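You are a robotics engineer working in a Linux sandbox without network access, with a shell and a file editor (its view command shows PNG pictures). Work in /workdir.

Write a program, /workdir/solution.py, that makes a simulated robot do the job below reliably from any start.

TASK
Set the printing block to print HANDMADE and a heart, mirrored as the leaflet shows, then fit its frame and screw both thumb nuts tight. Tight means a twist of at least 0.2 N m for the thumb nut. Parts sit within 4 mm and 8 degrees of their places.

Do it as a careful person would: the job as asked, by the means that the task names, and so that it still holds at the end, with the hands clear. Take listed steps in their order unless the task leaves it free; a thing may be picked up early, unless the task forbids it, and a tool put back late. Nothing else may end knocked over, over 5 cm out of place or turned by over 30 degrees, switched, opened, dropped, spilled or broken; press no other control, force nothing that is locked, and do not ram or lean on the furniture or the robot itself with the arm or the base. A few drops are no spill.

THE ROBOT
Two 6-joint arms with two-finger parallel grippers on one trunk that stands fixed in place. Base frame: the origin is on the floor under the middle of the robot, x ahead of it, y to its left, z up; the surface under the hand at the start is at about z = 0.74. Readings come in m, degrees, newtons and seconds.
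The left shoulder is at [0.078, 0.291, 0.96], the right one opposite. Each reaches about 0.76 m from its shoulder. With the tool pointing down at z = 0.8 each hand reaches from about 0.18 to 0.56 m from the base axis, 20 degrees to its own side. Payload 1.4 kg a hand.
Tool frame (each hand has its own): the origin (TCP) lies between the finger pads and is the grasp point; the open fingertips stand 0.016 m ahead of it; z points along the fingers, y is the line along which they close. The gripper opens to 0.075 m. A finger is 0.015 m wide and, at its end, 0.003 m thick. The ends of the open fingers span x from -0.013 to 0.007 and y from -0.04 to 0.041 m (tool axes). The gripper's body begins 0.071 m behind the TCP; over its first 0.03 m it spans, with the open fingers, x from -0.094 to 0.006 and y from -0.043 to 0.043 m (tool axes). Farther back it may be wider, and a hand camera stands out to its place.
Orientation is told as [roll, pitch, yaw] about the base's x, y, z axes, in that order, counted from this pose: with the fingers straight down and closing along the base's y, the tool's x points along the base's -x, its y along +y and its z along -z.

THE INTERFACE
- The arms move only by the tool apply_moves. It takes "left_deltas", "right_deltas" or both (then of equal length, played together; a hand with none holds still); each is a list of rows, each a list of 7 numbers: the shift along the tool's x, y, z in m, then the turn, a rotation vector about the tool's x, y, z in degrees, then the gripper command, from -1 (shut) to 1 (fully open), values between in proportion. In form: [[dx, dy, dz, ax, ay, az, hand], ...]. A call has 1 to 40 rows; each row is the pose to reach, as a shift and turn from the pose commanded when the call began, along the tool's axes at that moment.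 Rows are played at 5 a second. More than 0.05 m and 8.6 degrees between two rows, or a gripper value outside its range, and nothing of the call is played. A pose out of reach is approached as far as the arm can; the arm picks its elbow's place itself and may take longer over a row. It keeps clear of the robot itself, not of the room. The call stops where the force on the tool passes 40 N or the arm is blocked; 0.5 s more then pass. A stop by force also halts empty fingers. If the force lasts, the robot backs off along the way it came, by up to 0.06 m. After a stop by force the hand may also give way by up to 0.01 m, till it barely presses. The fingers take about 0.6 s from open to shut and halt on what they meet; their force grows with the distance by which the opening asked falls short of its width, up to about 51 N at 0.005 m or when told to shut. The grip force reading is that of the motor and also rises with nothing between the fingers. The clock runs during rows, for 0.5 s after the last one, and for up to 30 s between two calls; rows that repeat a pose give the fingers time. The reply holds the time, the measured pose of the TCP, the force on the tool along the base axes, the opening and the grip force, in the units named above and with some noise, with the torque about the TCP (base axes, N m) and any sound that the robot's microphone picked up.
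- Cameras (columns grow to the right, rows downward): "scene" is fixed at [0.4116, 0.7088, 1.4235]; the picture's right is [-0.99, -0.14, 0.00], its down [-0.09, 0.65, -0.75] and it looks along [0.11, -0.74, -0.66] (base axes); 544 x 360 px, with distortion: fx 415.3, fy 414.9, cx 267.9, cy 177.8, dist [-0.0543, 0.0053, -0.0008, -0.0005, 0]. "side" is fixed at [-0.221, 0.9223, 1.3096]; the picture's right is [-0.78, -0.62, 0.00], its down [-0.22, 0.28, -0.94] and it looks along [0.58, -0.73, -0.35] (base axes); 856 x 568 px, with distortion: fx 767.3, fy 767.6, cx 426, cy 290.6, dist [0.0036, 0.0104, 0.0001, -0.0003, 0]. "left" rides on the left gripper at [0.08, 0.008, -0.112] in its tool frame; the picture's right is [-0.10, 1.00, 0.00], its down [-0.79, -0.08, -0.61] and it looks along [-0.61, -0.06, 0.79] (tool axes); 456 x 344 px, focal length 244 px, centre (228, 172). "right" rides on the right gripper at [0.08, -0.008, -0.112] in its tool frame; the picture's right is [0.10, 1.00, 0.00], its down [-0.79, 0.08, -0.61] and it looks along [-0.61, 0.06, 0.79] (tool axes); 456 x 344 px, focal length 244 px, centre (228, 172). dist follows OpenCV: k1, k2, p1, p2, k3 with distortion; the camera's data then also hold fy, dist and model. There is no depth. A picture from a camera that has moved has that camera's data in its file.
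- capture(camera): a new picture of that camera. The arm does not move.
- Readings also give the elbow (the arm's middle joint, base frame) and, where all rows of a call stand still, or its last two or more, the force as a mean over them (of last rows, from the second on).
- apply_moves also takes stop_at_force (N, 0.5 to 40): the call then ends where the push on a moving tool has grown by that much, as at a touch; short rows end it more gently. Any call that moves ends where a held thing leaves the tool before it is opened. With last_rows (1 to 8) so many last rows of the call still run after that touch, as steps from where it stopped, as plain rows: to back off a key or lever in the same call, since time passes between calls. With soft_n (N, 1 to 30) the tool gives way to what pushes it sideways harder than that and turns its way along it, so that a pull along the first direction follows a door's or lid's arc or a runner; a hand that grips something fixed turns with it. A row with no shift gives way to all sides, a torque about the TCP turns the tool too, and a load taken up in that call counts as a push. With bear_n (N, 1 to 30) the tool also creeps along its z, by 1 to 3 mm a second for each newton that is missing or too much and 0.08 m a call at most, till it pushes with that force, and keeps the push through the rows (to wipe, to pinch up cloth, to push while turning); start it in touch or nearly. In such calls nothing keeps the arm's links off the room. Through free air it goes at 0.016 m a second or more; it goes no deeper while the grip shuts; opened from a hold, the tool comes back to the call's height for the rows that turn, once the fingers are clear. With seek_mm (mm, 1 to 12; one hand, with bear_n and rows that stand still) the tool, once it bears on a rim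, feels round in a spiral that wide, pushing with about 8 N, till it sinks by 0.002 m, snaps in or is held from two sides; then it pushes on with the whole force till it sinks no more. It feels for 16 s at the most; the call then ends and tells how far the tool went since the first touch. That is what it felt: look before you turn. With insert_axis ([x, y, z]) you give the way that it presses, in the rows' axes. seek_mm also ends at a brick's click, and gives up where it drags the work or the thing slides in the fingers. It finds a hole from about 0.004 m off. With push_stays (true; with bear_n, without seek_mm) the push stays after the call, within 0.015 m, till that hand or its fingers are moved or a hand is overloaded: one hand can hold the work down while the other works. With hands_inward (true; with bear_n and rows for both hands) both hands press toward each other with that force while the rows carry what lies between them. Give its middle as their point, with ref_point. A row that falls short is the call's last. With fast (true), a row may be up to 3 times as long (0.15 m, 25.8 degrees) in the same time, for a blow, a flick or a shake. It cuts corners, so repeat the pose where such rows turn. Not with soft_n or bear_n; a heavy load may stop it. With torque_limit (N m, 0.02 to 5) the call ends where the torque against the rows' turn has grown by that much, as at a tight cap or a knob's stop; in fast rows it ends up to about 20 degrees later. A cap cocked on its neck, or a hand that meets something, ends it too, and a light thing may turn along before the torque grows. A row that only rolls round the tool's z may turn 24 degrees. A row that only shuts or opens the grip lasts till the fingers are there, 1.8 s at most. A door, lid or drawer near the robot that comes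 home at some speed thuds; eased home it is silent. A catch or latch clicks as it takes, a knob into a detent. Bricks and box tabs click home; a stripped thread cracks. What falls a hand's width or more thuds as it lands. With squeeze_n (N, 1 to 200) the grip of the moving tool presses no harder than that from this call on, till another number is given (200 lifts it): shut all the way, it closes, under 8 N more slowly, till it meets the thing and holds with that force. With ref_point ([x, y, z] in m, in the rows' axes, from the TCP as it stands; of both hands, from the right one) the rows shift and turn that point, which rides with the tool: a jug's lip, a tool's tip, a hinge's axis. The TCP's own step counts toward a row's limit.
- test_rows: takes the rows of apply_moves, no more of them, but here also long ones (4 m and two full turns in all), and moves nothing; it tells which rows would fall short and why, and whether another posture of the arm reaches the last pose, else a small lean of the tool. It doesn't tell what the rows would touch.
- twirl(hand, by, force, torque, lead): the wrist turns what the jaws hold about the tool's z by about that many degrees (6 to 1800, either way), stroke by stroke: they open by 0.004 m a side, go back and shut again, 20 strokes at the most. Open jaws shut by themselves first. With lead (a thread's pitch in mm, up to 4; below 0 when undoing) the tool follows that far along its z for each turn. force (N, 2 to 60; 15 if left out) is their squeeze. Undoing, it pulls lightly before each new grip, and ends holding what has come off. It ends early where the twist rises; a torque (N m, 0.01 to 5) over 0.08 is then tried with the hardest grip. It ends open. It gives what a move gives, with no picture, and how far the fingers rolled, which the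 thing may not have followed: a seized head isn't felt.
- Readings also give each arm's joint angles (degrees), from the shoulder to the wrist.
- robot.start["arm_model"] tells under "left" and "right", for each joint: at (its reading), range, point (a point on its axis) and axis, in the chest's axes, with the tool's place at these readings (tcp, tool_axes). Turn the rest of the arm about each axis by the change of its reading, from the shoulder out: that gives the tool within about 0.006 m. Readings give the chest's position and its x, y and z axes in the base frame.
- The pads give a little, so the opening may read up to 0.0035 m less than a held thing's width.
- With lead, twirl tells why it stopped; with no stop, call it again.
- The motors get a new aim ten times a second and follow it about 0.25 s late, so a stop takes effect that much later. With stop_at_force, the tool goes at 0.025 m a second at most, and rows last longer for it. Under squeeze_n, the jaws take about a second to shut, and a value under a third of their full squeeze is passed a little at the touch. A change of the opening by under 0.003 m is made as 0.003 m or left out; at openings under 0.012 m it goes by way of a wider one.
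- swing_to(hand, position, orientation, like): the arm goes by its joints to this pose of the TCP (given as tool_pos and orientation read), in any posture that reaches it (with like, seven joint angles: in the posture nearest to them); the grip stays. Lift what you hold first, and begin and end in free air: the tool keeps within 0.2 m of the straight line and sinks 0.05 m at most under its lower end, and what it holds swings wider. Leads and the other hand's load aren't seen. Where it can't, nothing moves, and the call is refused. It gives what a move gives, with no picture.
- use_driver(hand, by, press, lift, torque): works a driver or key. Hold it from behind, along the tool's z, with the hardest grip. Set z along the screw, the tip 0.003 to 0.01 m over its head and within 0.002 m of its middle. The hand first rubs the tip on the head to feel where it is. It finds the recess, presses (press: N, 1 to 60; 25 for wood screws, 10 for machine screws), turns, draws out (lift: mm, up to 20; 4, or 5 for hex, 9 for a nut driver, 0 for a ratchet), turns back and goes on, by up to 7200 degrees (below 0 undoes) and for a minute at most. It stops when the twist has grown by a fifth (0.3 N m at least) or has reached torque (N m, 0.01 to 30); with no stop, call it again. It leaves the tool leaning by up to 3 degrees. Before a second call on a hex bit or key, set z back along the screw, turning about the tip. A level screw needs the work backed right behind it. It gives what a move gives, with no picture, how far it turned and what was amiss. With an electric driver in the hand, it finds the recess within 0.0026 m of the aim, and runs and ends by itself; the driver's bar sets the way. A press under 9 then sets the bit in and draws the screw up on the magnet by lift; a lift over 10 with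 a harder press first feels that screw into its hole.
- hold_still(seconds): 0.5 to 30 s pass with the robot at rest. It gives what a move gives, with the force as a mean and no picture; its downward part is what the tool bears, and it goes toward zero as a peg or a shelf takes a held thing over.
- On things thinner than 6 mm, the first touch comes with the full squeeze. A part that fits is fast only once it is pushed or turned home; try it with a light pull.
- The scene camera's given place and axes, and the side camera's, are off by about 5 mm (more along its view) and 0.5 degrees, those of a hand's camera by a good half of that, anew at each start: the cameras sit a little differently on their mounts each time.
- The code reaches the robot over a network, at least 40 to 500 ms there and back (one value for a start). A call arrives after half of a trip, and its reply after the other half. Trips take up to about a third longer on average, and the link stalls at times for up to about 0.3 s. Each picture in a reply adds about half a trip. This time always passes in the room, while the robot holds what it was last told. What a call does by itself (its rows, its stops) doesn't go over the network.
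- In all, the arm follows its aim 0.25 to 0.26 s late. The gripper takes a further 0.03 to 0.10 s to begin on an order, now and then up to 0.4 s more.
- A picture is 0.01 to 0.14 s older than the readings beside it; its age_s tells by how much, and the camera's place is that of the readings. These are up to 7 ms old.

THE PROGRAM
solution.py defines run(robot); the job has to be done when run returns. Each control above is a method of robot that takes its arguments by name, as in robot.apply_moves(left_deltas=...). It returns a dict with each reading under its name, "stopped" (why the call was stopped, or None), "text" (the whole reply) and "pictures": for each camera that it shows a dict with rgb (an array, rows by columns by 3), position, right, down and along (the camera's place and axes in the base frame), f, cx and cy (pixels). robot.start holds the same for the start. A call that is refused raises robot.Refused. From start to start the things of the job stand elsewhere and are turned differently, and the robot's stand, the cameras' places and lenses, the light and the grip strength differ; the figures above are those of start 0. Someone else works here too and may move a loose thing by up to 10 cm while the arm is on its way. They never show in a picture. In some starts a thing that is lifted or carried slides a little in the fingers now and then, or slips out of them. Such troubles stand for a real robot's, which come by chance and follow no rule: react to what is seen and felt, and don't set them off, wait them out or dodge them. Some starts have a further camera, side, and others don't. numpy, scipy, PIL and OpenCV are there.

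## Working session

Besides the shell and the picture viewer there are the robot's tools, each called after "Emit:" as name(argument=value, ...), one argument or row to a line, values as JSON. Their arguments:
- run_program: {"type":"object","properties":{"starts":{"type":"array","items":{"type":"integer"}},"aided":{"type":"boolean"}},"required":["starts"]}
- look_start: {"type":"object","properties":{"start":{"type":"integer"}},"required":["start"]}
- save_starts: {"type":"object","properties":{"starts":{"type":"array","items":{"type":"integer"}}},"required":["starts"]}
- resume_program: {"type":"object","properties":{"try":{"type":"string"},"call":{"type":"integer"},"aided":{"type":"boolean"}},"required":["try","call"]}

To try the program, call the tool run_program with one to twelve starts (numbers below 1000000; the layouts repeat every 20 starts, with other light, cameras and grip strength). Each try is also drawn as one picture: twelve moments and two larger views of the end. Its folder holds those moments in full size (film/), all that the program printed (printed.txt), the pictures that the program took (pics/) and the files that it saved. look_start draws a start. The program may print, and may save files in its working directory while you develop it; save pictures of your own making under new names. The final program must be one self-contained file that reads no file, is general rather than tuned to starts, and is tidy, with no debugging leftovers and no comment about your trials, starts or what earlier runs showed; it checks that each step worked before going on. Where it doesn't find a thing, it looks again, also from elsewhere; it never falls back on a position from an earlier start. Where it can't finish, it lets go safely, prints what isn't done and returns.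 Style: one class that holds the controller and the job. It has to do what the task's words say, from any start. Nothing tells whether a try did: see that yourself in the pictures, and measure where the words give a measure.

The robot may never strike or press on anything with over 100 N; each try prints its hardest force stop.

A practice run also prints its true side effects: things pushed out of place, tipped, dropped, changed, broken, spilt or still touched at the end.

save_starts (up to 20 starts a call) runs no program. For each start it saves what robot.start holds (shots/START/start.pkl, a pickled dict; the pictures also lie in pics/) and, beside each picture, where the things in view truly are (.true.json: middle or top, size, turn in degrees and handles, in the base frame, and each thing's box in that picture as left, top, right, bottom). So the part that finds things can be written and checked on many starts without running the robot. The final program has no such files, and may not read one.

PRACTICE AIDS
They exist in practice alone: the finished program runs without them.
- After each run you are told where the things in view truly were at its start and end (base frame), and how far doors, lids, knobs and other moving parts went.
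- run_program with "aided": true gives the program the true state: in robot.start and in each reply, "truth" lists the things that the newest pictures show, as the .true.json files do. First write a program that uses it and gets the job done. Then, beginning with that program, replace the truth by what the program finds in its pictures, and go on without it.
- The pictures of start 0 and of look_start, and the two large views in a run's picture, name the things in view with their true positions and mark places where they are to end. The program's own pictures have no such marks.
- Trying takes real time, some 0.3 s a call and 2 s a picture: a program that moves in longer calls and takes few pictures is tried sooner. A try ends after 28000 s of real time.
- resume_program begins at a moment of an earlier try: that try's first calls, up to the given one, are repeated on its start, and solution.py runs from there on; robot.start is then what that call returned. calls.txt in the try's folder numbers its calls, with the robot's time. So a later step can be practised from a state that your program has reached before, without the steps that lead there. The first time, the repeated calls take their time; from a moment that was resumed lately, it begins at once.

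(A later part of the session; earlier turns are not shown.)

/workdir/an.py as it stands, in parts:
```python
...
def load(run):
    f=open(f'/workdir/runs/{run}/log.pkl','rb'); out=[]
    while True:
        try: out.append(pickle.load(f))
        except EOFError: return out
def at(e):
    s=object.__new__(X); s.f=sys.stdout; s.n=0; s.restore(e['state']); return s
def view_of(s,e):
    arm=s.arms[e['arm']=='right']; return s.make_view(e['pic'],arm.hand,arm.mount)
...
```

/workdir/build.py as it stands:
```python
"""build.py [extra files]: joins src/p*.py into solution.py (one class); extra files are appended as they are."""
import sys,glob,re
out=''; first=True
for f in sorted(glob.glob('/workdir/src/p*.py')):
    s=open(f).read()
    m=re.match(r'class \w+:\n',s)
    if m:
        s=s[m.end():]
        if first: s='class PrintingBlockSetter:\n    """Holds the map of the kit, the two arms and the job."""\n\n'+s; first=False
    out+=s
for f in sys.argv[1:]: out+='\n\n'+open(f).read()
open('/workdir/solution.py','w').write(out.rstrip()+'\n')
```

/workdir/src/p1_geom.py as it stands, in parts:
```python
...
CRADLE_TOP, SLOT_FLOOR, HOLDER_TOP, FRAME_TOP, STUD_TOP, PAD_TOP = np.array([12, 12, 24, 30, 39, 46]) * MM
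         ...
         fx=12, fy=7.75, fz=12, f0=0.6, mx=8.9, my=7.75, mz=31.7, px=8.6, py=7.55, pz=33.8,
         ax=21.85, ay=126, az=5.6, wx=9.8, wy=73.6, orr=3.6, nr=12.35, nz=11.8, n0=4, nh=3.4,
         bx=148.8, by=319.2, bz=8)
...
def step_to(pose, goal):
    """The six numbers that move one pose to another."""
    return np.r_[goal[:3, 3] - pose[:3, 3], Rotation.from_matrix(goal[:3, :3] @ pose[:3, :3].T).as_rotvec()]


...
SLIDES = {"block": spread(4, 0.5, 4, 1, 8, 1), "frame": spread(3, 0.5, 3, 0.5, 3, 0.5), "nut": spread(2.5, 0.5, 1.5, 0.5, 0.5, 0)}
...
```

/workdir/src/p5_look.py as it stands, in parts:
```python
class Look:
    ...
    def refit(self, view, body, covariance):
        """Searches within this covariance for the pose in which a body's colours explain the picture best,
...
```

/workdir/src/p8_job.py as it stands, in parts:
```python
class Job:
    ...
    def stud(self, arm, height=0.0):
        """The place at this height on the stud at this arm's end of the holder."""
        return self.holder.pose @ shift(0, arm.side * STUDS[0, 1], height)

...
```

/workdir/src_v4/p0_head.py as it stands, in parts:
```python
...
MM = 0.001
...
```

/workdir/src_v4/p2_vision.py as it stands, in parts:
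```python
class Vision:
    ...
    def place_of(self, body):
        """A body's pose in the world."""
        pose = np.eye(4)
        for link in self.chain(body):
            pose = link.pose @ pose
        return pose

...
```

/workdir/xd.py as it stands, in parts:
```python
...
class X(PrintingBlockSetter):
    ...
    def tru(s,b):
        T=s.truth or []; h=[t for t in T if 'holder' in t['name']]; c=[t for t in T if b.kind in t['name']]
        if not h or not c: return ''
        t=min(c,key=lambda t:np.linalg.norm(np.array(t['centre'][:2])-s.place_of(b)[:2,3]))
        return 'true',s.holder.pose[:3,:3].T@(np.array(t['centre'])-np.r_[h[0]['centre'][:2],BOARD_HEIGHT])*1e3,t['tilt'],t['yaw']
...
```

```bash
cd /workdir && cat xd.py xs.py res.py an.py
```

```text
# ---- dev wrapper: logs
import pickle, time, traceback, sys
T0=time.time()
SC=np.array([1e3,1e3,1e3,1/DEG,1/DEG,1/DEG])
class X(PrintingBlockSetter):
    def __init__(s,robot):
        s.f=open('trace.txt','w'); s.lf=open('log.pkl','wb'); s.n=0; s.npic=0; s.truth=None; super().__init__(robot)
    def snap(s):
        R=s.bodies+[a.hand for a in s.arms]+[s.scene_camera]+s.arms
        return [{k:(('ref',R.index(v)) if isinstance(v,Record) else v) for k,v in vars(r).items() if k not in('shape','tried')} for r in R]
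    def restore(s,state):
        R=[Record() for _ in state]
        for r,d in zip(R,state):
            vars(r).update({k:R[v[1]] if isinstance(v,tuple) and v[:1]==('ref',) else v for k,v in d.items()})
            if 'kind' in d: r.shape=SHAPES.get(r.kind); r.tried=[]
        s.bodies,s.scene_camera,s.arms=R[:-5],R[-3],R[-2:]; s.board,s.holder,s.frame=s.bodies[:3]
        for b in s.of_kind('block'):
            if b.parent is s.holder: b.shape=SHAPES['type']; b.covariance=None; b.pose=shift(0,b.pose[1,3],SLOT_FLOOR)
        for a in s.arms: a.hand.shape=hand_shape(max(0,round(a.opening/MM)))
    def say(s,*a): print(s.n,*a,file=s.f,flush=True)
    def take_readings(s,r):
        s.n+=1; super().take_readings(r)
    def send(s,arm,steps,**o):
        try: super().send(arm,steps,**o)
        finally: s.say('  move',arm.name[0],len(steps),'t%.0f'%s.reply['clock'],'miss',(step_to(s.true_pose(arm,arm.aim),arm.hand.pose)*SC).round(1),'open %.1f'%(arm.opening*1e3),'F',np.round(s.reply[arm.name+'_contact_force']),'Tz',s.reply[arm.name+'_ft_torque'][2],s.reply['stopped'] or '',[l for l in s.reply['text'].split('\n') if 'sound' in l or 'heard' in l] or '')
    def capture(s,name):
        r=s.robot.capture(camera=name); s.n+=1; s.npic+=1; s.pic=r['pictures'][name]; s.truth=r.get('truth'); return s.pic
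    def look(s,arm,search=False):
        t=time.process_time(); p=s.true_pose(arm,arm.joints); h=arm.held and arm.held.pose; v=super().look(arm,search)
        s.say('look',s.npic,arm.name[0],v.fitted,len(v.edges.good),v.edges.good.mean().round(2),'inn',(step_to(p,arm.hand.pose)*SC).round(1),'%.1fs'%(time.process_time()-t),
              ('held',arm.held.shown,round(arm.held.agreement,2),(step_to(h,arm.held.pose)*SC).round(1)) if arm.held else '',[(b.kind,b.letter,int(b.shown),round(float(b.agreement),2),b.lost) for b in s.bodies if b.lost or b.shown>3 and b.agreement<.6] or '')
        pickle.dump(dict(n=s.n,arm=arm.name,pic=s.pic,truth=s.truth,state=s.snap(),fitted=v.fitted),s.lf); s.lf.flush()
        return v
    def sight(s,arm,body,*more,search=False):
        try: super().sight(arm,body,*more,search=search)
        finally:
            if body.kind=='nut': s.say('NUT',s.rel(body),body.shown,round(body.agreement,2),s.tru(body),'holder',(step_to(np.eye(4),s.holder.pose)*SC).round(1)[[0,1,5]])
    def rel(s,b): return (step_to(np.eye(4),inverse(s.holder.pose)@s.place_of(b))*SC).round(1)
    def watch(s,helper,arm):
        body=arm.held; p=s.rel(body)
        try: super().watch(helper,arm)
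        finally: s.say('WATCH',p,'->',s.rel(body),body.shown,round(body.agreement,2),s.tru(body))
    def tru(s,b):
        T=s.truth or []; h=[t for t in T if 'holder' in t['name']]; c=[t for t in T if b.kind in t['name']]
        if not h or not c: return ''
        t=min(c,key=lambda t:np.linalg.norm(np.array(t['centre'][:2])-s.place_of(b)[:2,3]))
        return 'true',s.holder.pose[:3,:3].T@(np.array(t['centre'])-np.r_[h[0]['centre'][:2],BOARD_HEIGHT])*1e3,t['tilt'],t['yaw']
    def plan(s,body,goals,*a,**k):
        t=time.process_time(); r=super().plan(body,goals,*a,**k); T=s.place_of(body)@r[1].pose
        s.say('PLAN',body.kind,body.letter,r[0].name,'psi %.0f slant %.0f tilt %.0f cost %.2f'%(yaw_of(T@DOWN)/DEG,tilt_of(T@DOWN)/DEG,np.arcsin(T[2,1])/DEG,r[1].cost),None if r[2] is None else (step_to(np.eye(4),inverse(s.holder.pose)@r[2])*SC).round(),'%.1fs'%(time.process_time()-t)); return r
    def attempt(s,name,*a):
        if s.bodies: pickle.dump(dict(n=s.n,state=s.snap(),step=True),s.lf)
        s.say('STEP',name,'t%.0f'%getattr(s,'reply',{'clock':0})['clock'],'wall %.0f'%(time.time()-T0)); return super().attempt(name,*a)
    def twist(s,*a):
        r=super().twist(*a); s.say('TWIST',r); return r
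    def report(s,step,t):
        s.say('TROUBLE',t); super().report(step,t)
        if not isinstance(t,Trouble): traceback.print_exc(file=sys.stdout)
    def read_row(s):
        r=super().read_row(); s.say('ROW',[(b.letter,round(b.pose[1,3]*1e3,1),round(b.agreement,2)) for b in sorted(s.of_kind('block'),key=lambda b:b.pose[1,3]) if b.parent is s.holder]); return r
def run(robot):
    np.set_printoptions(precision=2,suppress=True,linewidth=250,legacy='1.25')
    s=X(robot)
    try: s.run()
    finally:
        print('calls',s.n,'pics',s.npic,'cpu %.0f'%time.process_time())
        s.say('END',[(b.kind[0],b.letter,*(step_to(np.eye(4),inverse(s.holder.pose)@s.place_of(b))*SC).round(1)) for b in s.bodies])
_steps=X.open_steps
X.open_steps=lambda s:[x for x in _steps(s) if 'screw' not in x[0] and 'finished' not in x[0]]
"""res.py RUN CALL body.py: builds solution.py that restores the logged state at that call and runs body.py (s = controller)."""
import sys,os,pickle,base64,zlib,textwrap
run,call,body=sys.argv[1],int(sys.argv[2]),sys.argv[3]
os.system('cd /workdir && python3 build.py xd.py')
f=open(f'/workdir/runs/{run}/log.pkl','rb'); st=None
try:
    while True:
        e=pickle.load(f)
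        if e['n']==call: st=e['state']
except EOFError: pass
assert st
open('/workdir/solution.py','a').write('''
import base64,zlib
STATE=%r
def run(robot):
    np.set_printoptions(precision=2,suppress=True,linewidth=250,legacy='1.25')
    s=object.__new__(X); s.robot=robot; s.f=open('trace.txt','w'); s.lf=open('log.pkl','wb'); s.n=%d; s.npic=0; s.truth=None; s.row_checked=True; s.twists=dict(left=0.,right=0.); s.result_checked=False
    s.restore(pickle.loads(zlib.decompress(base64.b64decode(STATE)))); L,R=s.arms; s.reply=robot.start
    try:
%s
    except Trouble as t: print('TROUBLE',t)
    s.say('END')
'''%(base64.b64encode(zlib.compress(pickle.dumps(st))).decode(),call,textwrap.indent(open(body).read(),' '*8)))
"""an.py: helpers for reading a try's log"""
import sys,io,builtins
exec(open('/workdir/solution.py').read())
np.set_printoptions(precision=1,suppress=True,linewidth=220,legacy='1.25')
def load(run):
    f=open(f'/workdir/runs/{run}/log.pkl','rb'); out=[]
    while True:
        try: out.append(pickle.load(f))
        except EOFError: return out
def at(e):
    s=object.__new__(X); s.f=sys.stdout; s.n=0; s.restore(e['state']); return s
def view_of(s,e):
    arm=s.arms[e['arm']=='right']; return s.make_view(e['pic'],arm.hand,arm.mount)
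def overlay(s,e,sc=3):
    v=view_of(s,e); B=s.scene(); E=s.visible_edges(v,B); s.find_edges(v,E,3)
    im=cv2.resize(v.rgb.clip(0,255).astype(np.uint8)[...,::-1],None,fx=sc,fy=sc,interpolation=cv2.INTER_CUBIC)
    for m,a,f,r in zip(E.middle,E.along,E.found,E.offset):
        c=(255,0,0) if not f else (0,255,0) if abs(r)<0.8 else (0,0,255)
        cv2.line(im,tuple((((m-a*0.3+0.5)*sc-0.5)*16).round().astype(int)),tuple((((m+a*0.3+0.5)*sc-0.5)*16).round().astype(int)),c,1,cv2.LINE_AA,4)
    return im
def sheet(run,looks,box=(120,70,340,260),sc=3,cols=2,out='/workdir/tmp/o.png',raw=False):
    L=[e for e in load(run) if 'pic' in e]; ims=[]
    for k in looks:
        e=L[k-1]; im=cv2.resize(e['pic']['rgb'][...,::-1],None,fx=sc,fy=sc,interpolation=cv2.INTER_CUBIC) if raw else overlay(at(e),e,sc)
        im=im[box[1]*sc:box[3]*sc,box[0]*sc:box[2]*sc].copy(); cv2.putText(im,str(k),(4,18),0,0.6,(0,255,255),2); ims.append(im)
    while len(ims)%cols: ims.append(ims[0]*0)
    cv2.imwrite(out,np.vstack([np.hstack(ims[i:i+cols]) for i in range(0,len(ims),cols)]))
```

```bash
cd /workdir && cp -r src src_v5 && for s in 10 11 12 13 14 15 16 17 18 19 29; do echo "== $s"; grep -E "NUT|TROUBLE" runs/029_start$s/trace.txt | sed -e 's/holder.*//' | cut -c1-130 | awk 'NR<=12'; done | head -130
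```

```text
== 10
60 TROUBLE the fingers would catch the next block
142 TROUBLE the fingers would catch the next block
299 NUT [-72.9  45.5   0.    0.    0.    4.6] 17 0.83 ('true', array([-71.7 ,  46.46,   6.  ]), 0, -90.0) 
305 NUT [  1.2 109.7  54.4  -0.2  -0.3   0.2] 9 1.0 ('true', array([  2.68, 109.99,  60.  ]), 0, -95.0) 
311 NUT [ -1.3 107.4  39.7  -0.1   0.1  -0.3] 7 1.0 ('true', array([  0.75, 107.  ,  45.  ]), 0, -95.0) 
317 NUT [ -0.4 110.2  36.3  -0.1  -0.1  -0. ] 9 1.0 ('true', array([  1.59, 109.99,  42.  ]), 0, -95.0) 
320 NUT [ -0. 110.  36.   0.  -0.  -0.] 13 1.0 ('true', array([  1.65, 109.99,  42.  ]), 0, -95.0) 
323 NUT [-72.6 -42.8   0.    0.    0.   -0.3] 18 0.79 ('true', array([-72.25, -42.58,   6.  ]), 0, -90.0) 
330 NUT [   0.4 -110.1   54.5    1.1   -0.9  -29.3] 8 1.0 ('true', array([  -0.49, -110.  ,   60.  ]), 1, -119.0) 
333 NUT [  -1.  -110.8   36.6    0.2    0.   -30.4] 8 1.0 ('true', array([  -0.49, -110.  ,   42.  ]), 0, -115.0) 
336 NUT [  -0.  -110.    36.3   -0.    -0.    -0. ] 16 0.94 ('true', array([  -0.67, -110.  ,   42.  ]), 0, -115.0) 
== 11
242 NUT [-73.   44.6   0.   -0.    0.    7.9] 18 0.9 ('true', array([-72.42,  43.73,   6.  ]), 0, -88.0) 
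247 NUT [ -0.4 108.5  52.8  -1.   -0.8  89.8] 12 1.0 ('true', array([  1.  , 108.04,  58.  ]), 0, -6.0) 
250 NUT [ -2.  110.   37.1   0.1   0.3  89.6] 9 1.0 ('true', array([ -0.7 , 110.11,  42.  ]), 0, -8.0) 
256 NUT [ -2.  110.1  37.1   0.4  -0.1  90. ] 8 1.0 ('true', array([ -0.6 , 110.11,  42.  ]), 0, -10.0) 
260 NUT [ -1.6 110.   37.3  -0.2  -0.4  90.5] 8 1.0 ('true', array([  0.29, 110.07,  42.  ]), 0, -11.0) 
263 NUT [ -1.6 109.9  37.6   0.    0.1  89.7] 8 1.0 ('true', array([ -0.08, 110.07,  42.  ]), 0, -12.0) 
266 NUT [ -1.1 109.8  37.3  -0.1  -0.1  89.8] 8 1.0 ('true', array([  1.36, 110.01,  42.  ]), 0, -13.0) 
269 NUT [ -0.  110.   36.5   0.   -0.    0. ] 16 0.9 ('true', array([  0.82, 110.02,  42.  ]), 0, -13.0) 
272 NUT [-74.5 -47.3   0.   -0.    0.    3.8] 18 0.75 ('true', array([-75.  , -47.45,   6.  ]), 0, -88.0) 
280 NUT [   2.4 -112.1   56.3    0.1   -1.5  -29.7] 9 1.0 ('true', array([   2.79, -111.08,   61.  ]), 1, -121.0) 
285 NUT [  -1.4 -111.2   36.7   -0.2   -0.2  -30. ] 7 1.0 ('true', array([  -0.14, -110.02,   42.  ]), 0, -122.0) 
288 NUT [  -0. -110.   36.    0.   -0.    0.] 15 0.94 ('true', array([  -0.11, -110.02,   42.  ]), 0, -122.0) 
== 12
84 TROUBLE the fingers did not close on the block
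262 NUT [-73.3  44.1   0.   -0.    0.    6.4] 17 0.83 ('true', array([-73.13,  44.19,   6.  ]), 0, -91.0) 
267 NUT [  0.7 109.1  52.   -0.6  -0.2   0. ] 9 1.0 ('true', array([ -0.71, 109.02,  58.  ]), 1, -97.0) 
273 NUT [ -0.6 110.5  36.4   0.1   0.2  -0.2] 8 1.0 ('true', array([ -0.5 , 110.02,  42.  ]), 0, -97.0) 
276 NUT [ -0. 110.  36.  -0.  -0.   0.] 13 0.93 ('true', array([ -0.53, 110.02,  42.  ]), 0, -97.0) 
279 NUT [-72.4 -44.    0.    0.    0.   -8.7] 17 0.76 ('true', array([-71.01, -44.62,   6.  ]), 0, -91.0) 
284 NUT [   1.2 -113.7   51.9   -0.1   -0.4  -30.5] 6 0.83 ('true', array([   2.56, -112.97,   57.  ]), 0, -111.0) 
287 NUT [   0.9 -108.9   38.6    0.    -0.3  -30.1] 7 0.86 ('true', array([   2.27, -106.98,   44.  ]), 5, -110.0) 
293 NUT [   0.3 -110.5   35.9   -0.1   -0.   -30.5] 7 1.0 ('true', array([   1.25, -110.  ,   42.  ]), 0, -108.0) 
296 NUT [  -0. -110.   36.    0.   -0.   -0.] 16 0.89 ('true', array([   1.22, -110.  ,   42.  ]), 0, -108.0) 
== 13
100 TROUBLE the fingers would catch the next block
184 TROUBLE the block did not enter the slot
338 NUT [-72.8  43.    0.    0.    0.   11.6] 17 0.83 ('true', array([-73.27,  45.  ,   6.  ]), 0, -92.0) 
346 NUT [ -0.1 112.4  54.7   0.1   0.6   0.1] 8 1.0 ('true', array([ -0.14, 112.04,  60.  ]), 0, -104.0) 
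351 NUT [ -0.7 107.4  39.4  -0.2   0.   -0.2] 7 1.0 ('true', array([ -1.01, 107.01,  45.  ]), 0, -104.0) 
354 NUT [ -0.6 110.5  36.4  -0.   -0.2  -0.1] 8 1.0 ('true', array([ -0.23, 110.04,  42.  ]), 0, -106.0) 
357 NUT [  0.  110.   35.8  -0.   -0.    0. ] 13 0.93 ('true', array([ -0.23, 110.04,  42.  ]), 0, -106.0) 
360 NUT [-73.8 -42.9  -0.    0.    0.   11.6] 18 0.74 ('true', array([-72.79, -43.1 ,   6.  ]), 0, -92.0) 
368 NUT [   1.3 -111.    57.1    0.4   -0.5   30.2] 8 1.0 ('true', array([   3.13, -109.96,   63.  ]), 0, -73.0) 
373 NUT [  -1.8 -111.5   36.7   -0.4   -0.    30.2] 7 1.0 ('true', array([   0.09, -110.04,   42.  ]), 0, -74.0) 
376 NUT [  -1.4 -111.4   36.9   -0.2   -0.1   30. ] 7 1.0 ('true', array([   1.02, -110.01,   42.  ]), 0, -74.0) 
379 NUT [  -0.  -110.    35.9    0.    -0.     0. ] 16 0.94 ('true', array([   0.97, -110.01,   42.  ]), 0, -74.0) 
== 14
262 NUT [-73.4  44.3   0.   -0.    0.    1.5] 18 0.8 ('true', array([-72.18,  44.13,   6.  ]), 0, -91.0) 
268 NUT [ -0.6 109.9  52.3  -0.5  -0.8 -60.3] 8 1.0 ('true', array([  0.1 , 109.04,  58.  ]), 0, -153.0) 
272 NUT [ -0.7 110.8  36.2   0.3   0.2 -60.4] 8 0.88 ('true', array([  0.15, 110.04,  42.  ]), 0, -159.0) 
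275 NUT [  0.  110.   35.6  -0.   -0.   -0. ] 16 0.89 ('true', array([  0.21, 110.04,  42.  ]), 0, -159.0) 
278 NUT [-72.9 -43.6   0.   -0.    0.    1.4] 18 0.85 ('true', array([-71.95, -43.78,   6.  ]), 0, -91.0) 
286 NUT [   0.9 -109.7   54.9    0.9   -0.6    0.3] 9 1.0 ('true', array([   0.65, -109.02,   60.  ]), 0, -93.0) 
289 NUT [  -1.5 -111.2   36.9    0.3    0.     0.4] 9 1.0 ('true', array([  -0.29, -110.04,   42.  ]), 0, -93.0) 
292 NUT [  -0.  -110.    35.9    0.    -0.     0. ] 16 0.89 ('true', array([  -0.29, -110.04,   42.  ]), 0, -93.0) 
== 15
244 NUT [-72.   43.6   0.    0.    0.    2.9] 18 0.8 ('true', array([-72.46,  42.72,   6.  ]), 0, -87.0) 
251 NUT [ -0.8 109.8  53.3  -1.4  -0.5  89.7] 11 1.0 ('true', array([ -0.96, 109.11,  59.  ]), 1, 0.0) 
257 NUT [ -1.5 110.   36.9   0.1   0.3  90. ] 8 1.0 ('true', array([ -0.7 , 110.11,  42.  ]), 0, -3.0) 
260 NUT [ -0.  110.   36.3   0.   -0.    0. ] 16 0.9 ('true', array([ -0.54, 110.11,  42.  ]), 0, -3.0) 
263 NUT [-71.5 -44.3   0.    0.    0.   -2.3] 18 0.79 ('true', array([-69.9 , -45.19,   6.  ]), 0, -87.0) 
271 NUT [   1.8 -111.3   55.4    1.3   -0.5    0.3] 9 1.0 ('true', array([   4.62, -110.27,   61.  ]), 2, -84.0) 
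274 NUT [   0.5 -107.3   38.6    0.3   -0.3    0.2] 8 0.62 ('true', array([   1.69, -107.15,   45.  ]), 5, -83.0) 
278 NUT [  -0.5 -110.8   36.2   -0.2    0.1   -0.1] 8 1.0 ('true', array([   1.6 , -110.15,   42.  ]), 0, -82.0) 
281 NUT [  -0.  -110.    36.1    0.    -0.    -0. ] 16 0.89 ('true', array([   1.63, -110.15,   42.  ]), 0, -82.0) 
== 16
267 NUT [-73.7  43.8   0.   -0.    0.  -11.5] 18 0.85 ('true', array([-72.91,  43.86,   6.  ]), 0, -88.0) 
272 NUT [ -0.5 110.9  53.   -0.3  -0.8 -59.9] 8 1.0 ('true', array([  0.77, 110.02,  59.  ]), 0, -136.0) 
275 NUT [ -1.1 111.2  36.4  -0.    0.3 -60.1] 8 1.0 ('true', array([ -0.13, 110.04,  42.  ]), 0, -136.0) 
278 NUT [  0.  110.   35.6  -0.    0.   -0. ] 16 0.94 ('true', array([ -0.12, 110.04,  42.  ]), 0, -136.0) 
281 NUT [-73.  -43.7   0.    0.    0.    3.5] 18 0.9 ('true', array([-73.22, -44.04,   6.  ]), 0, -88.0) 
287 NUT [   1.5 -113.6   54.1    0.7   -0.4   -0.1] 9 1.0 ('true', array([   1.83, -113.1 ,   60.  ]), 0, -92.0) 
290 NUT [  -0.9 -111.2   36.3   -0.5   -0.4    0.4] 7 1.0 ('true', array([  -0.98, -110.01,   42.  ]), 0, -86.0) 
293 NUT [   0.  -110.    35.6    0.    -0.    -0. ] 16 0.94 ('true', array([  -0.96, -110.01,   42.  ]), 0, -86.0) 
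== 17
236 NUT [-73.5  44.3   0.    0.    0.    7. ] 17 0.76 ('true', array([-72.77,  44.83,   6.  ]), 0, -87.0) 
242 NUT [  0.9 110.3  52.9  -0.6  -0.5   0.3] 10 1.0 ('true', array([  1.73, 110.06,  59.  ]), 0, -94.0) 
248 NUT [ -2.2 107.9  39.1  -0.3   0.1  -0.2] 8 0.88 ('true', array([ -1.7 , 107.22,  45.  ]), 0, -95.0) 
254 NUT [  2.3 112.2  38.1   0.   -0.6   0.5] 7 1.0 ('true', array([  1.47, 112.06,  44.  ]), 1, -100.0) 
260 NUT [ -2.2 108.6  38.4   0.1   0.2   0.5] 8 1.0 ('true', array([ -2.7 , 108.26,  44.  ]), 1, -100.0) 
263 NUT [ -0.1 110.3  36.1  -0.4   0.2  -0.5] 9 1.0 ('true', array([  0.47, 109.11,  42.  ]), 0, -101.0) 
266 NUT [ -0.  110.   35.8   0.   -0.   -0. ] 15 0.94 ('true', array([  0.59, 109.11,  42.  ]), 0, -101.0) 
269 NUT [-73.  -44.4  -0.    0.    0.   -7.9] 18 0.9 ('true', array([-72.35, -44.37,   6.  ]), 0, -87.0) 
277 NUT [   0.8 -108.6   56.     0.6   -0.5    0.2] 10 1.0 ('true', array([   1.35, -108.22,   62.  ]), 0, -79.0) 
283 NUT [  -0.1 -109.7   38.7    0.2   -0.1    0.2] 10 1.0 ('true', array([   0.35, -109.16,   44.  ]), 1, -79.0) 
289 NUT [  -1.6 -111.7   37.4   -0.6   -0.2    0.1] 10 1.0 ('true', array([  -0.61, -110.11,   42.  ]), 0, -75.0) 
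295 NUT [  -1.7 -111.5   37.6    0.4    0.6   -0. ] 10 1.0 ('true', array([  -0.38, -110.11,   41.  ]), 0, -75.0) 
== 18
254 NUT [-72.6  44.3   0.   -0.    0.    5.2] 18 0.8 ('true', array([-72.15,  43.75,   6.  ]), 0, -90.0) 
260 NUT [  0.1 111.1  52.1  -1.8  -1.4  89.8] 12 1.0 ('true', array([ -0.43, 111.  ,  58.  ]), 0, -6.0) 
266 NUT [ -1.1 110.   36.7  -0.5  -0.2  90.1] 10 1.0 ('true', array([ -0.46, 110.  ,  42.  ]), 0, -6.0) 
269 NUT [ -0.  110.   36.4  -0.   -0.   -0. ] 16 0.9 ('true', array([ -0.26, 110.  ,  42.  ]), 0, -6.0) 
272 NUT [-72.9 -43.3   0.   -0.    0.    0.1] 18 0.85 ('true', array([-72.91, -44.15,   6.  ]), 0, -90.0) 
280 NUT [  -0.2 -111.4   54.7    0.1   -0.6  -30.1] 9 1.0 ('true', array([   0.35, -111.  ,   60.  ]), 0, -120.0) 
283 NUT [  -1.7 -111.6   37.2   -0.    -0.6  -30.1] 8 1.0 ('true', array([   0.43, -110.  ,   42.  ]), 0, -121.0) 
289 NUT [   0.6 -110.1   36.1   -0.     0.   -30.5] 6 0.67 ('true', array([   0.17, -110.  ,   42.  ]), 0, -121.0) 
292 NUT [  -0.  -110.    36.6   -0.    -0.     0. ] 17 0.83 ('true', array([   0.12, -110.  ,   42.  ]), 0, -121.0) 
== 19
261 NUT [-52.4 136.7   0.    0.    0.   -3.1] 18 0.95 ('true', array([-49.55, 136.93,   6.  ]), 0, -83.0) 
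261 TROUBLE the nut lies otherwise than planned
264 NUT [-52.4 136.7   0.    0.    0.   -3.1] 18 0.73 ('true', array([-49.56, 136.93,   6.  ]), 0, -83.0) 
269 NUT [ -1.4 107.5  51.8  -0.5  -1.  -60.7] 10 1.0 ('true', array([  0.86, 107.11,  58.  ]), 1, -139.0) 
273 NUT [ -1.4 111.4  36.8   0.1   0.1 -60.1] 9 1.0 ('true', array([  1.1 , 110.11,  42.  ]), 0, -132.0) 
276 NUT [  0.  110.   35.8  -0.   -0.    0. ] 16 0.83 ('true', array([  1.17, 110.11,  42.  ]), 0, -132.0) 
279 NUT [-73.3 -43.    0.    0.    0.   -3.3] 18 0.85 ('true', array([-72.52, -41.92,   6.  ]), 0, -87.0) 
286 NUT [   0.6 -110.8   55.2    0.5   -0.8  -30.1] 8 1.0 ('true', array([  -0.24, -109.16,   60.  ]), 0, -114.0) 
289 NUT [  -1.7 -111.5   37.    -0.1   -0.3  -30.3] 8 1.0 ('true', array([  -1.2 , -109.11,   42.  ]), 0, -114.0) 
292 NUT [  -1.2 -111.4   37.2    0.4   -0.3  -30.6] 7 1.0 ('true', array([  -1.42, -110.1 ,   41.  ]), 0, -114.0) 
296 NUT [  -1.3 -111.6   37.     0.    -0.3  -29.8] 8 1.0 ('true', array([  -1.55, -109.1 ,   42.  ]), 0, -101.0) 
300 NUT [  -2.  -111.6   37.3   -0.1    0.1  -29.7] 8 1.0 ('true', array([  -1.43, -110.1 ,   42.  ]), 0, -101.0) 
== 29
257 NUT [-73.1  44.3   0.   -0.    0.    5.8] 18 0.9 ('true', array([-73.61,  42.98,   6.  ]), 0, -90.0) 
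262 NUT [ -0.7 109.8  52.6  -1.1   0.   59.8] 8 1.0 ('true', array([ -1.56, 108.99,  58.  ]), 1, -36.0) 
265 NUT [ -1.  111.1  36.6  -0.3  -0.   60.1] 8 1.0 ('true', array([ -1.48, 109.99,  42.  ]), 0, -37.0) 
268 NUT [ -0.  110.   35.9  -0.   -0.   -0. ] 15 0.94 ('true', array([ -1.54, 109.99,  42.  ]), 0, -37.0) 
271 NUT [-72.8 -43.5   0.    0.    0.   -9.2] 17 0.94 ('true', array([-72.4 , -44.99,   6.  ]), 0, -90.0) 
279 NUT [   3.9 -113.7   56.6    0.    -1.2  -30. ] 11 1.0 ('true', array([   6.69, -112.91,   62.  ]), 1, -110.0) 
283 NUT [  -2.  -111.5   37.3   -0.3   -0.2  -30.3] 9 1.0 ('true', array([   1.6 , -109.99,   42.  ]), 0, -108.0) 
286 NUT [   0.1 -109.3   38.1   -0.2    0.2  -29.7] 9 0.78 ('true', array([   2.5 , -107.98,   43.  ]), 5, -106.0) 
289 NUT [  -0.9 -111.    36.5   -0.3    0.1  -29.6] 9 1.0 ('true', array([   1.57, -109.99,   42.  ]), 0, -106.0) 
292 NUT [  -0.  -110.    36.2    0.    -0.    -0. ] 16 0.89 ('true', array([   1.57, -109.99,   42.  ]), 0, -106.0) 
```

```bash
cd /workdir && sed -i 's/nr=12.35/nr=12.5/' src/p1_geom.py && python3 build.py xd.py && cat > t23.py <<'E'
exec(open('/workdir/an.py').read())
import glob
for run in sys.argv[1:]:
    L=[e for e in load(run) if 'pic' in e]
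    for e in L:
        s=at(e); arm=s.arms[e['arm']=='right']; nut=arm.held
        if not nut or nut.kind!='nut': continue
        off=step_to(s.stud(arm,STUD_TOP-3*MM),s.place_of(nut))[:3]
        if np.linalg.norm(off)>8*MM: continue
        v=view_of(s,e); s.truth=e['truth']
        s.refit(v,nut,SLIDES['nut'])
        off=step_to(s.stud(arm,STUD_TOP-3*MM),s.place_of(nut))[:3]
        ray=s.place_of(nut)[:3,3]-(arm.hand.pose@arm.mount)[:3,3]; ray/=np.linalg.norm(ray)
        t=s.tru(nut)
        print(run[-2:],e['n'],'off',off*1e3,'along %.1f perp %.1f'%(off@ray*1e3,np.linalg.norm(off-ray*(off@ray))*1e3),'z true',t[1][2], 'CAP' if t[1][2]<42.5 else '--------')
E
python3 t23.py $(ls runs | grep 029_ | grep -v png) 2>&1 | cut -c1-100
```

```text
10 311 off [-1.2 -2.7  3.5] along -2.1 perp 4.0 z true 45.00046936701151 --------
10 317 off [ 0.  -0.1 -0.1] along 0.2 perp 0.1 z true 42.00049590919518 CAP
10 333 off [-0.8 -0.7  0.4] along -1.1 perp 0.3 z true 41.999616774643556 CAP
11 250 off [-2.  -0.2  1.1] along -2.2 perp 0.3 z true 42.00000218852633 CAP
11 256 off [-1.8 -0.   1. ] along -2.0 perp 0.1 z true 42.000005669200235 CAP
11 260 off [-1.6 -0.1  1.3] along -2.1 perp 0.3 z true 42.00000613084043 CAP
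11 263 off [-1.4 -0.2  1.4] along -1.9 perp 0.6 z true 42.00000592005609 CAP
11 266 off [-0.8 -0.3  1.1] along -1.3 perp 0.6 z true 42.000004217786 CAP
11 285 off [-1.2 -1.   0.6] along -1.7 perp 0.3 z true 42.00001491607994 CAP
12 273 off [-0.3  0.4  0.2] along -0.4 perp 0.2 z true 42.00002505285008 CAP
12 287 off [1.5 1.3 2.3] along 0.5 perp 3.0 z true 43.99998359196552 --------
12 293 off [-0.1 -0.6  0.1] along -0.4 perp 0.4 z true 42.00001207390689 CAP
13 351 off [-0.5 -2.8  3. ] along -1.2 perp 3.9 z true 45.000116282784646 --------
13 354 off [-0.2  0.2 -0. ] along -0.2 perp 0.2 z true 42.00014499129217 CAP
13 373 off [-1.8 -1.5  0.7] along -2.4 perp 0.7 z true 41.999846561133644 CAP
13 376 off [-1.1 -1.3  0.7] along -1.7 perp 0.6 z true 41.999872104566116 CAP
14 272 off [-0.7  1.   0.2] along -1.0 perp 0.6 z true 41.99997907656157 CAP
14 289 off [-1.3 -1.   0.7] along -1.8 perp 0.3 z true 42.00002807346753 CAP
15 257 off [-1.8  0.   1. ] along -2.1 perp 0.1 z true 42.00006645209238 CAP
15 274 off [0.4 2.6 2.5] along 0.3 perp 3.7 z true 45.00000371879782 --------
15 278 off [-1.  -1.   0.7] along -1.5 perp 0.3 z true 42.0000202587102 CAP
16 275 off [-0.8  1.1  0.2] along -1.2 perp 0.7 z true 42.00002279139879 CAP
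16 290 off [-0.9 -1.3  0.3] along -1.4 perp 0.7 z true 42.00000201508093 CAP
17 248 off [-1.7 -2.4  2.7] along -2.0 perp 3.5 z true 45.000136595819235 --------
17 254 off [2.1 2.2 2.1] along -1.0 perp 3.6 z true 44.00014035731083 --------
17 260 off [-2.  -1.6  2.2] along -2.1 perp 2.6 z true 44.000174664537646 --------
17 263 off [ 0.2  0.2 -0.2] along 0.2 perp 0.2 z true 42.00020200645784 CAP
17 283 off [0.3 0.6 2.5] along -0.8 perp 2.4 z true 43.99985083633784 --------
17 289 off [-1.3 -1.6  1.3] along -2.4 perp 0.5 z true 41.999903651031886 CAP
17 295 off [-1.3 -1.4  1.4] along -2.3 perp 0.4 z true 40.999909304484184 CAP
17 301 off [8.2 5.9 0.9] along 8.3 perp 5.8 z true 40.99991181851128 CAP
17 307 off [3.3 2.2 0.4] along 3.2 perp 2.5 z true 42.9999559376917 --------
17 313 off [3.4 2.7 1. ] along 3.2 perp 3.2 z true 42.99998330826938 --------
17 314 off [4.3 3.3 0.6] along 4.3 perp 3.4 z true 42.99999248898363 --------
17 334 off [-1.4 -1.3  1.5] along -2.4 perp 0.3 z true 42.00003200648873 CAP
17 372 off [ 3.6 -5.  -4. ] along 7.3 perp 0.9 z true 53.99993782819803 --------
18 266 off [-0.9  0.   0.5] along -1.1 perp 0.1 z true 41.99998394947162 CAP
18 283 off [-1.7 -1.6  1.2] along -2.6 perp 0.4 z true 42.000032462384375 CAP
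18 289 off [-0.1 -0.5  0.3] along -0.5 perp 0.4 z true 42.00003315484413 CAP
19 273 off [-1.2  1.3  0.7] along -1.8 perp 0.5 z true 42.0001126228603 CAP
19 289 off [-1.5 -1.7  1. ] along -2.4 perp 0.5 z true 41.999945887058296 CAP
19 292 off [-0.8 -1.2  1. ] along -1.7 perp 0.5 z true 40.99995314595861 CAP
19 296 off [-1.1 -1.6  0.9] along -2.1 perp 0.6 z true 41.99997289671439 CAP
19 300 off [-1.6 -1.5  1.1] along -2.5 perp 0.3 z true 41.99998037520342 CAP
19 327 off [-1.7 -1.8  1.5] along -2.8 perp 0.4 z true 42.00007321140668 CAP
19 332 off [3.6 0.3 1.3] along 1.9 perp 3.3 z true 44.0000584730053 --------
19 335 off [-2.  -1.9  1.8] along -3.2 perp 0.4 z true 42.00010394672053 CAP
19 341 off [ 8.7  5.8 -2.1] along 10.1 perp 3.3 z true 41.00006250108525 CAP
19 368 off [-0.9 -1.1  0.5] along -1.4 perp 0.5 z true 42.000132051055274 CAP
29 265 off [-1.   1.1  0.6] along -1.5 perp 0.5 z true 42.000021060116225 CAP
29 283 off [-1.7 -1.3  1.1] along -2.4 perp 0.3 z true 41.99998285635074 CAP
29 286 off [0.4 0.6 1.9] along -0.4 perp 2.0 z true 42.99998692473852 --------
29 289 off [-1.2 -1.1  0.8] along -1.8 perp 0.4 z true 41.9999876784752 CAP
```

```bash
cd /workdir && grep -nE "^(3[0-9][0-9]) (look|NUT|TROUBLE|STEP|PLAN)" runs/029_start19/trace.txt | cut -d: -f2- | cut -c1-210 | head -50
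```

```text
300 look 82 r True 215 0.89 inn [ 0.2 -0.2  0.2  0.  -0.  -0. ] 0.3s ('held', 8, 1.0, array([ 0.4, -0. , -0.6, -0. , -0.3,  0. ])) 
300 NUT [  -2.  -111.6   37.3   -0.1    0.1  -29.7] 8 1.0 ('true', array([  -1.43, -110.1 ,   42.  ]), 0, -101.0) holder [493.6  39.5   3.3]
306 look 83 r True 214 0.86 inn [-0.4  0.2  0.7  0.1 -0.  -0.2] 0.2s ('held', 6, 0.17, array([-4.4, -0. ,  1.3, -0. ,  0. ,  0. ])) [('nut', None, 6, 0.17, False)]
307 look 84 r True 215 0.87 inn [ 0.   0.   0.1  0.   0.1 -0. ] 0.3s ('held', 8, 0.12, array([-1.1,  0.1,  2.2,  0. , -0. , -0. ])) [('nut', None, 8, 0.12, False)]
307 NUT [  10.2 -105.7   36.3    0.5   -0.7  -30.2] 8 0.12 ('true', array([   4.57, -107.47,   43.  ]), 25, -99.0) holder [493.8  39.5   3.4]
307 TROUBLE the nut is not seen where it should be
307 STEP set the right nut on its stud t630 wall 799
310 look 85 r True 131 0.88 inn [-0.6 -0.2 -0.9 -0.1  0.1 -0.1] 0.4s ('held', 6, 0.33, array([ 0.1,  0. , -0. ,  0. , -0. , -0. ])) [('nut', None, 6, 0.33, False)]
314 look 86 r True 188 0.8 inn [ 0.1 -0.6  0.   0.   0.1 -0.2] 0.3s  
314 PLAN nut None right psi 3 slant 30 tilt 0 cost 0.00 None 0.2s
316 look 87 r True 184 0.77 inn [-0.   1.6 -0.7 -0.1 -0.   0.1] 0.7s  
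316 NUT [ -62.9 -105.3    0.     0.     0.    -0.1] 17 0.83 ('true', array([ -63.45, -104.34,    6.  ]), 0, -72.0) holder [494.3  39.5   3.5]
322 look 88 r True 229 0.93 inn [-0.  -0.5  0.4 -0.1  0.3 -0.1] 0.3s ('held', 10, 1.0, array([-0. ,  0.2, -0.6, -0.1, -1. ,  0. ])) [('nut', None, 7, 0.57, False)]
322 NUT [  -0.1 -110.5   54.9    0.3   -0.6   30.2] 10 1.0 ('true', array([  -0.72, -110.16,   60.  ]), 0, -42.0) holder [494.3  39.5   3.5]
327 look 89 r True 210 0.91 inn [-0.5  0.9  1.4 -0.1 -0.   0.2] 0.3s ('held', 8, 1.0, array([ 0.5, -0.1, -0.8, -0.2, -0.2,  0. ])) 
327 NUT [  -1.9 -111.8   37.6   -0.3   -0.1   30.2] 8 1.0 ('true', array([  -0.71, -110.16,   42.  ]), 0, -42.0) holder [494.4  39.3   3.5]
332 look 90 r True 213 0.86 inn [ 1.3 -1.1  0.7  0.1  0.  -0.3] 0.3s ('held', 10, 0.3, array([ 1.3, -0. ,  0.3, -0. ,  0. ,  0. ])) [('nut', None, 10, 0.3, False)]
332 NUT [   2.1 -110.6   38.3    0.3   -0.5   29.5] 10 0.3 ('true', array([   3.47, -108.41,   44.  ]), 10, -43.0) holder [494.2  39.6   3.5]
335 look 91 r True 211 0.85 inn [-1.6 -0.5 -0.5 -0.1 -0.1 -0. ] 0.2s ('held', 8, 1.0, array([-2.4,  0. , -1.3, -0.1, -0. , -0. ])) 
335 NUT [  -2.  -111.7   37.9   -0.6   -0.    29.8] 8 1.0 ('true', array([  -0.72, -110.16,   42.  ]), 0, -41.0) holder [494.8  39.8   3.5]
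341 look 92 r True 212 0.83 inn [ 1.1  0.1 -0.   0.1  0.1  0.2] 0.3s ('held', 8, 0.38, array([ 1. ,  0.1,  0.3, -0. ,  0. , -0. ])) [('nut', None, 8, 0.38, False)]
341 NUT [   6.8 -106.    35.2    0.7   -1.5   31. ] 8 0.38 ('true', array([   8.03, -104.63,   41.  ]), 8, -42.0) holder [494.5  39.8   3.3]
347 look 93 r True 217 0.85 inn [ 0.6 -0.4  0.7  0.  -0.1 -0.1] 0.3s ('held', 8, 0.0, array([-3. , -0.1,  1.6,  0. ,  0. , -0. ])) [('nut', None, 8, 0.0, False)]
348 look 94 r True 215 0.87 inn [-0.  -0.2  0.2  0.   0.  -0. ] 0.3s ('held', 7, 0.29, array([-1.8, -0. ,  1.2, -0. ,  0. ,  0. ])) [('nut', None, 7, 0.29, False)]
348 NUT [  12.5 -106.6   37.6    0.2   -1.3   29.6] 7 0.29 ('true', array([   8.02, -107.61,   43.  ]), 13, -44.0) holder [494.5  40.    3.2]
348 TROUBLE the nut is not seen where it should be
348 STEP set the right nut on its stud t685 wall 881
351 look 95 r True 64 0.81 inn [ 1.   0.5 -1.6 -0.2  0.2  0. ] 0.6s ('held', 9, 0.33, array([ 0.,  0.,  0.,  0., -0., -0.])) [('nut', None, 9, 0.33, False)]
355 look 96 r True 65 0.71 inn [-0.2 -0.2 -0.5 -0.   0.  -0. ] 0.3s  
355 PLAN nut None right psi 33 slant 30 tilt 0 cost 0.00 None 0.2s
357 look 97 r True 159 0.86 inn [ 0.5 -0.1  0.1  0.1  0.1  0.1] 0.4s  
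357 NUT [  55.  -117.7    0.    -0.     0.     0.3] 15 0.81 ('true', array([  53.48, -118.17,    6.  ]), 0, -72.0) holder [494.4  40.1   3.2]
365 look 98 r True 226 0.92 inn [-0.3 -0.5 -0.1  0.   0.2  0. ] 0.4s ('held', 9, 1.0, array([ 0.2,  0. , -0.2, -0. , -1. ,  0. ])) [('nut', None, 6, 0.33, False)]
365 NUT [  -3.7 -111.5   53.3    0.5    0.1    0.1] 9 1.0 ('true', array([  -5.23, -110.88,   59.  ]), 1, -72.0) holder [494.5  40.2   3.2]
368 look 99 r True 213 0.9 inn [ 0.1 -0.5  0.7 -0.  -0.1 -0. ] 0.3s ('held', 10, 1.0, array([ 0.4,  0. , -0.6,  0. , -0.3, -0. ])) 
368 NUT [  -1.2 -111.2   36.6   -0.1   -0.3   -0.1] 10 1.0 ('true', array([  -1.26, -110.11,   42.  ]), 0, -72.0) holder [494.5  40.3   3.3]
371 look 100 r True 233 0.89 inn [-0.6  0.5 -0.6 -0.1  0.2  0.1] 0.2s  [('nut', None, 11, 0.26, False)]
371 NUT [   0.  -110.    35.9    0.    -0.    -0. ] 16 0.89 ('true', array([  -1.28, -110.11,   42.  ]), 0, -72.0) holder [494.6  40.2   3.3]
371 STEP clear the hands t720 wall 931
371 STEP park an arm t720 wall 931
371 STEP park an arm t720 wall 931
```

```bash
cd /workdir && for s in 10 11 12 13 14 15 16 17 18 19 26 29; do echo "== $s $(grep -E 'PLAN frame' runs/029_start$s/trace.txt | cut -c1-90 | tr '\n' '|')"; grep -E "WATCH" runs/029_start$s/trace.txt | head -1 | cut -c1-170; grep -c WATCH runs/029_start$s/trace.txt; done; python3 - <<'E'
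import json
T=json.load(open('/workdir/shots/0/pics/000_scene.true.json'))
for t in (T if isinstance(T,list) else T['things']):
    if 'frame' in t['name'] or 'holder' in t['name']: print(t)
E
```

```text
== 10 268 PLAN frame None left psi -92 slant 41 tilt 8 cost 0.53 None 0.2s|
279 WATCH [-1.1  1.2 60.1  0.7 -0.1  0.4] -> [-1.4 -2.4 59.5  1.1 -0.2  0.3] 54 0.98 ('true', array([-2.02, -2.99, 63.  ]), 1, -90.0)
5
== 11 201 PLAN frame None left psi -92 slant 41 tilt 10 cost 0.67 None 0.3s|
212 WATCH [-1.3  0.4 61.2  0.6  0.4  0.4] -> [-1.2 -0.1 61.   0.9  0.4  0.4] 53 0.9 ('true', array([-1.04, -0.96, 64.  ]), 1, -87.0)
9
== 12 209 PLAN frame None left psi -95 slant 41 tilt 10 cost 0.67 None 0.2s|
220 WATCH [-2.2  0.9 60.1  1.1  0.4  0.5] -> [-2.9  0.5 59.6  1.3  0.3  0.3] 59 0.93 ('true', array([-4.02,  0.9 , 62.  ]), 1, -91.0)
10
== 13 229 PLAN frame None left psi -95 slant 41 tilt 8 cost 0.53 None 0.3s|
241 WATCH [-0.3 -0.5 61.3  0.9  0.1  0.7] -> [-0.4  1.6 61.3  1.  -0.1  0.6] 50 0.96 ('true', array([-1.  , -0.02, 64.  ]), 1, -91.0)
23
== 14 213 PLAN frame None left psi -96 slant 41 tilt 12 cost 1.20 None 0.3s|
224 WATCH [-0.9  0.7 60.6  0.8  0.5  0.7] -> [-1.5  0.6 60.6  1.   0.5  0.7] 55 0.94 ('true', array([-1.03,  0.97, 63.  ]), 1, -91.0)
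10
== 15 214 PLAN frame None left psi -90 slant 41 tilt 8 cost 0.53 None 0.2s|
226 WATCH [-1.2  0.7 61.8  0.7  0.4  0.6] -> [-1.8  0.7 61.3  1.   0.4  0.7] 53 0.95 ('true', array([-2.  ,  0.07, 64.  ]), 1, -86.0)
5
== 16 238 PLAN frame None left psi -93 slant 42 tilt 14 cost 1.63 None 0.3s|
249 WATCH [-2.  -0.1 60.9  0.8  0.4  0.5] -> [-3.2 -1.9 60.7  1.1  0.3  0.5] 50 0.99 ('true', array([-3.05, -1.92, 63.  ]), 1, -88.0)
5
== 17 202 PLAN frame None left psi -90 slant 41 tilt 8 cost 0.53 None 0.2s|
213 WATCH [-0.9  0.3 60.9  0.8  0.1  0.4] -> [-1.2  0.3 60.4  1.  -0.1  0.4] 51 0.95 ('true', array([-1.  ,  0.05, 63.  ]), 1, -87.0)
6
== 18 216 PLAN frame None left psi -95 slant 42 tilt 14 cost 1.63 None 0.3s|
230 WATCH [-0.6  0.  61.7  1.4  0.2  1. ] -> [-1.3 -0.7 61.5  1.6  0.   1.1] 53 0.56 ('true', array([-0.98, -3.01, 64.  ]), 2, -89.0)
5
== 19 228 PLAN frame None left psi -92 slant 42 tilt 14 cost 1.63 None 0.3s|
239 WATCH [-1.9  0.9 60.9  0.9  0.4  0.8] -> [-2.6 -0.1 60.6  1.   0.3  0.8] 49 0.96 ('true', array([-2.  ,  0.11, 63.  ]), 1, -87.0)
5
== 26 261 PLAN frame None left psi -96 slant 43 tilt 16 cost 2.07 None 0.3s|
272 WATCH [-2.8  0.9 60.   0.6  0.6  0.5] -> [-3.5 -1.  59.8  1.3 -0.3  1. ] 54 0.96 ('true', array([-3.99, -2.02, 62.  ]), 1, -90.0)
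7
== 29 214 PLAN frame None left psi -94 slant 41 tilt 10 cost 0.67 None 0.3s|
225 WATCH [-1.6  0.7 61.2  0.9  0.3  0.5] -> [-2.5 -0.5 61.2  1.1  0.3  0.6] 55 0.93 ('true', array([-2.99, -1.04, 63.  ]), 1, -89.0)
7
{'name': 'type holder', 'centre': [0.478, 0.076, 0.768], 'size': [0.256, 0.06, 0.039], 'yaw': -89.0, 'tilt': 0, 'foot_top_z': [0.748, 0.787], 'box': [262, 173, 301, 267]}
{'name': 'locking frame', 'centre': [0.613, 0.079, 0.763], 'size': [0.252, 0.044, 0.006], 'yaw': -89.0, 'tilt': 0, 'foot_top_z': [0.76, 0.766], 'box': [200, 171, 243, 255]}
```

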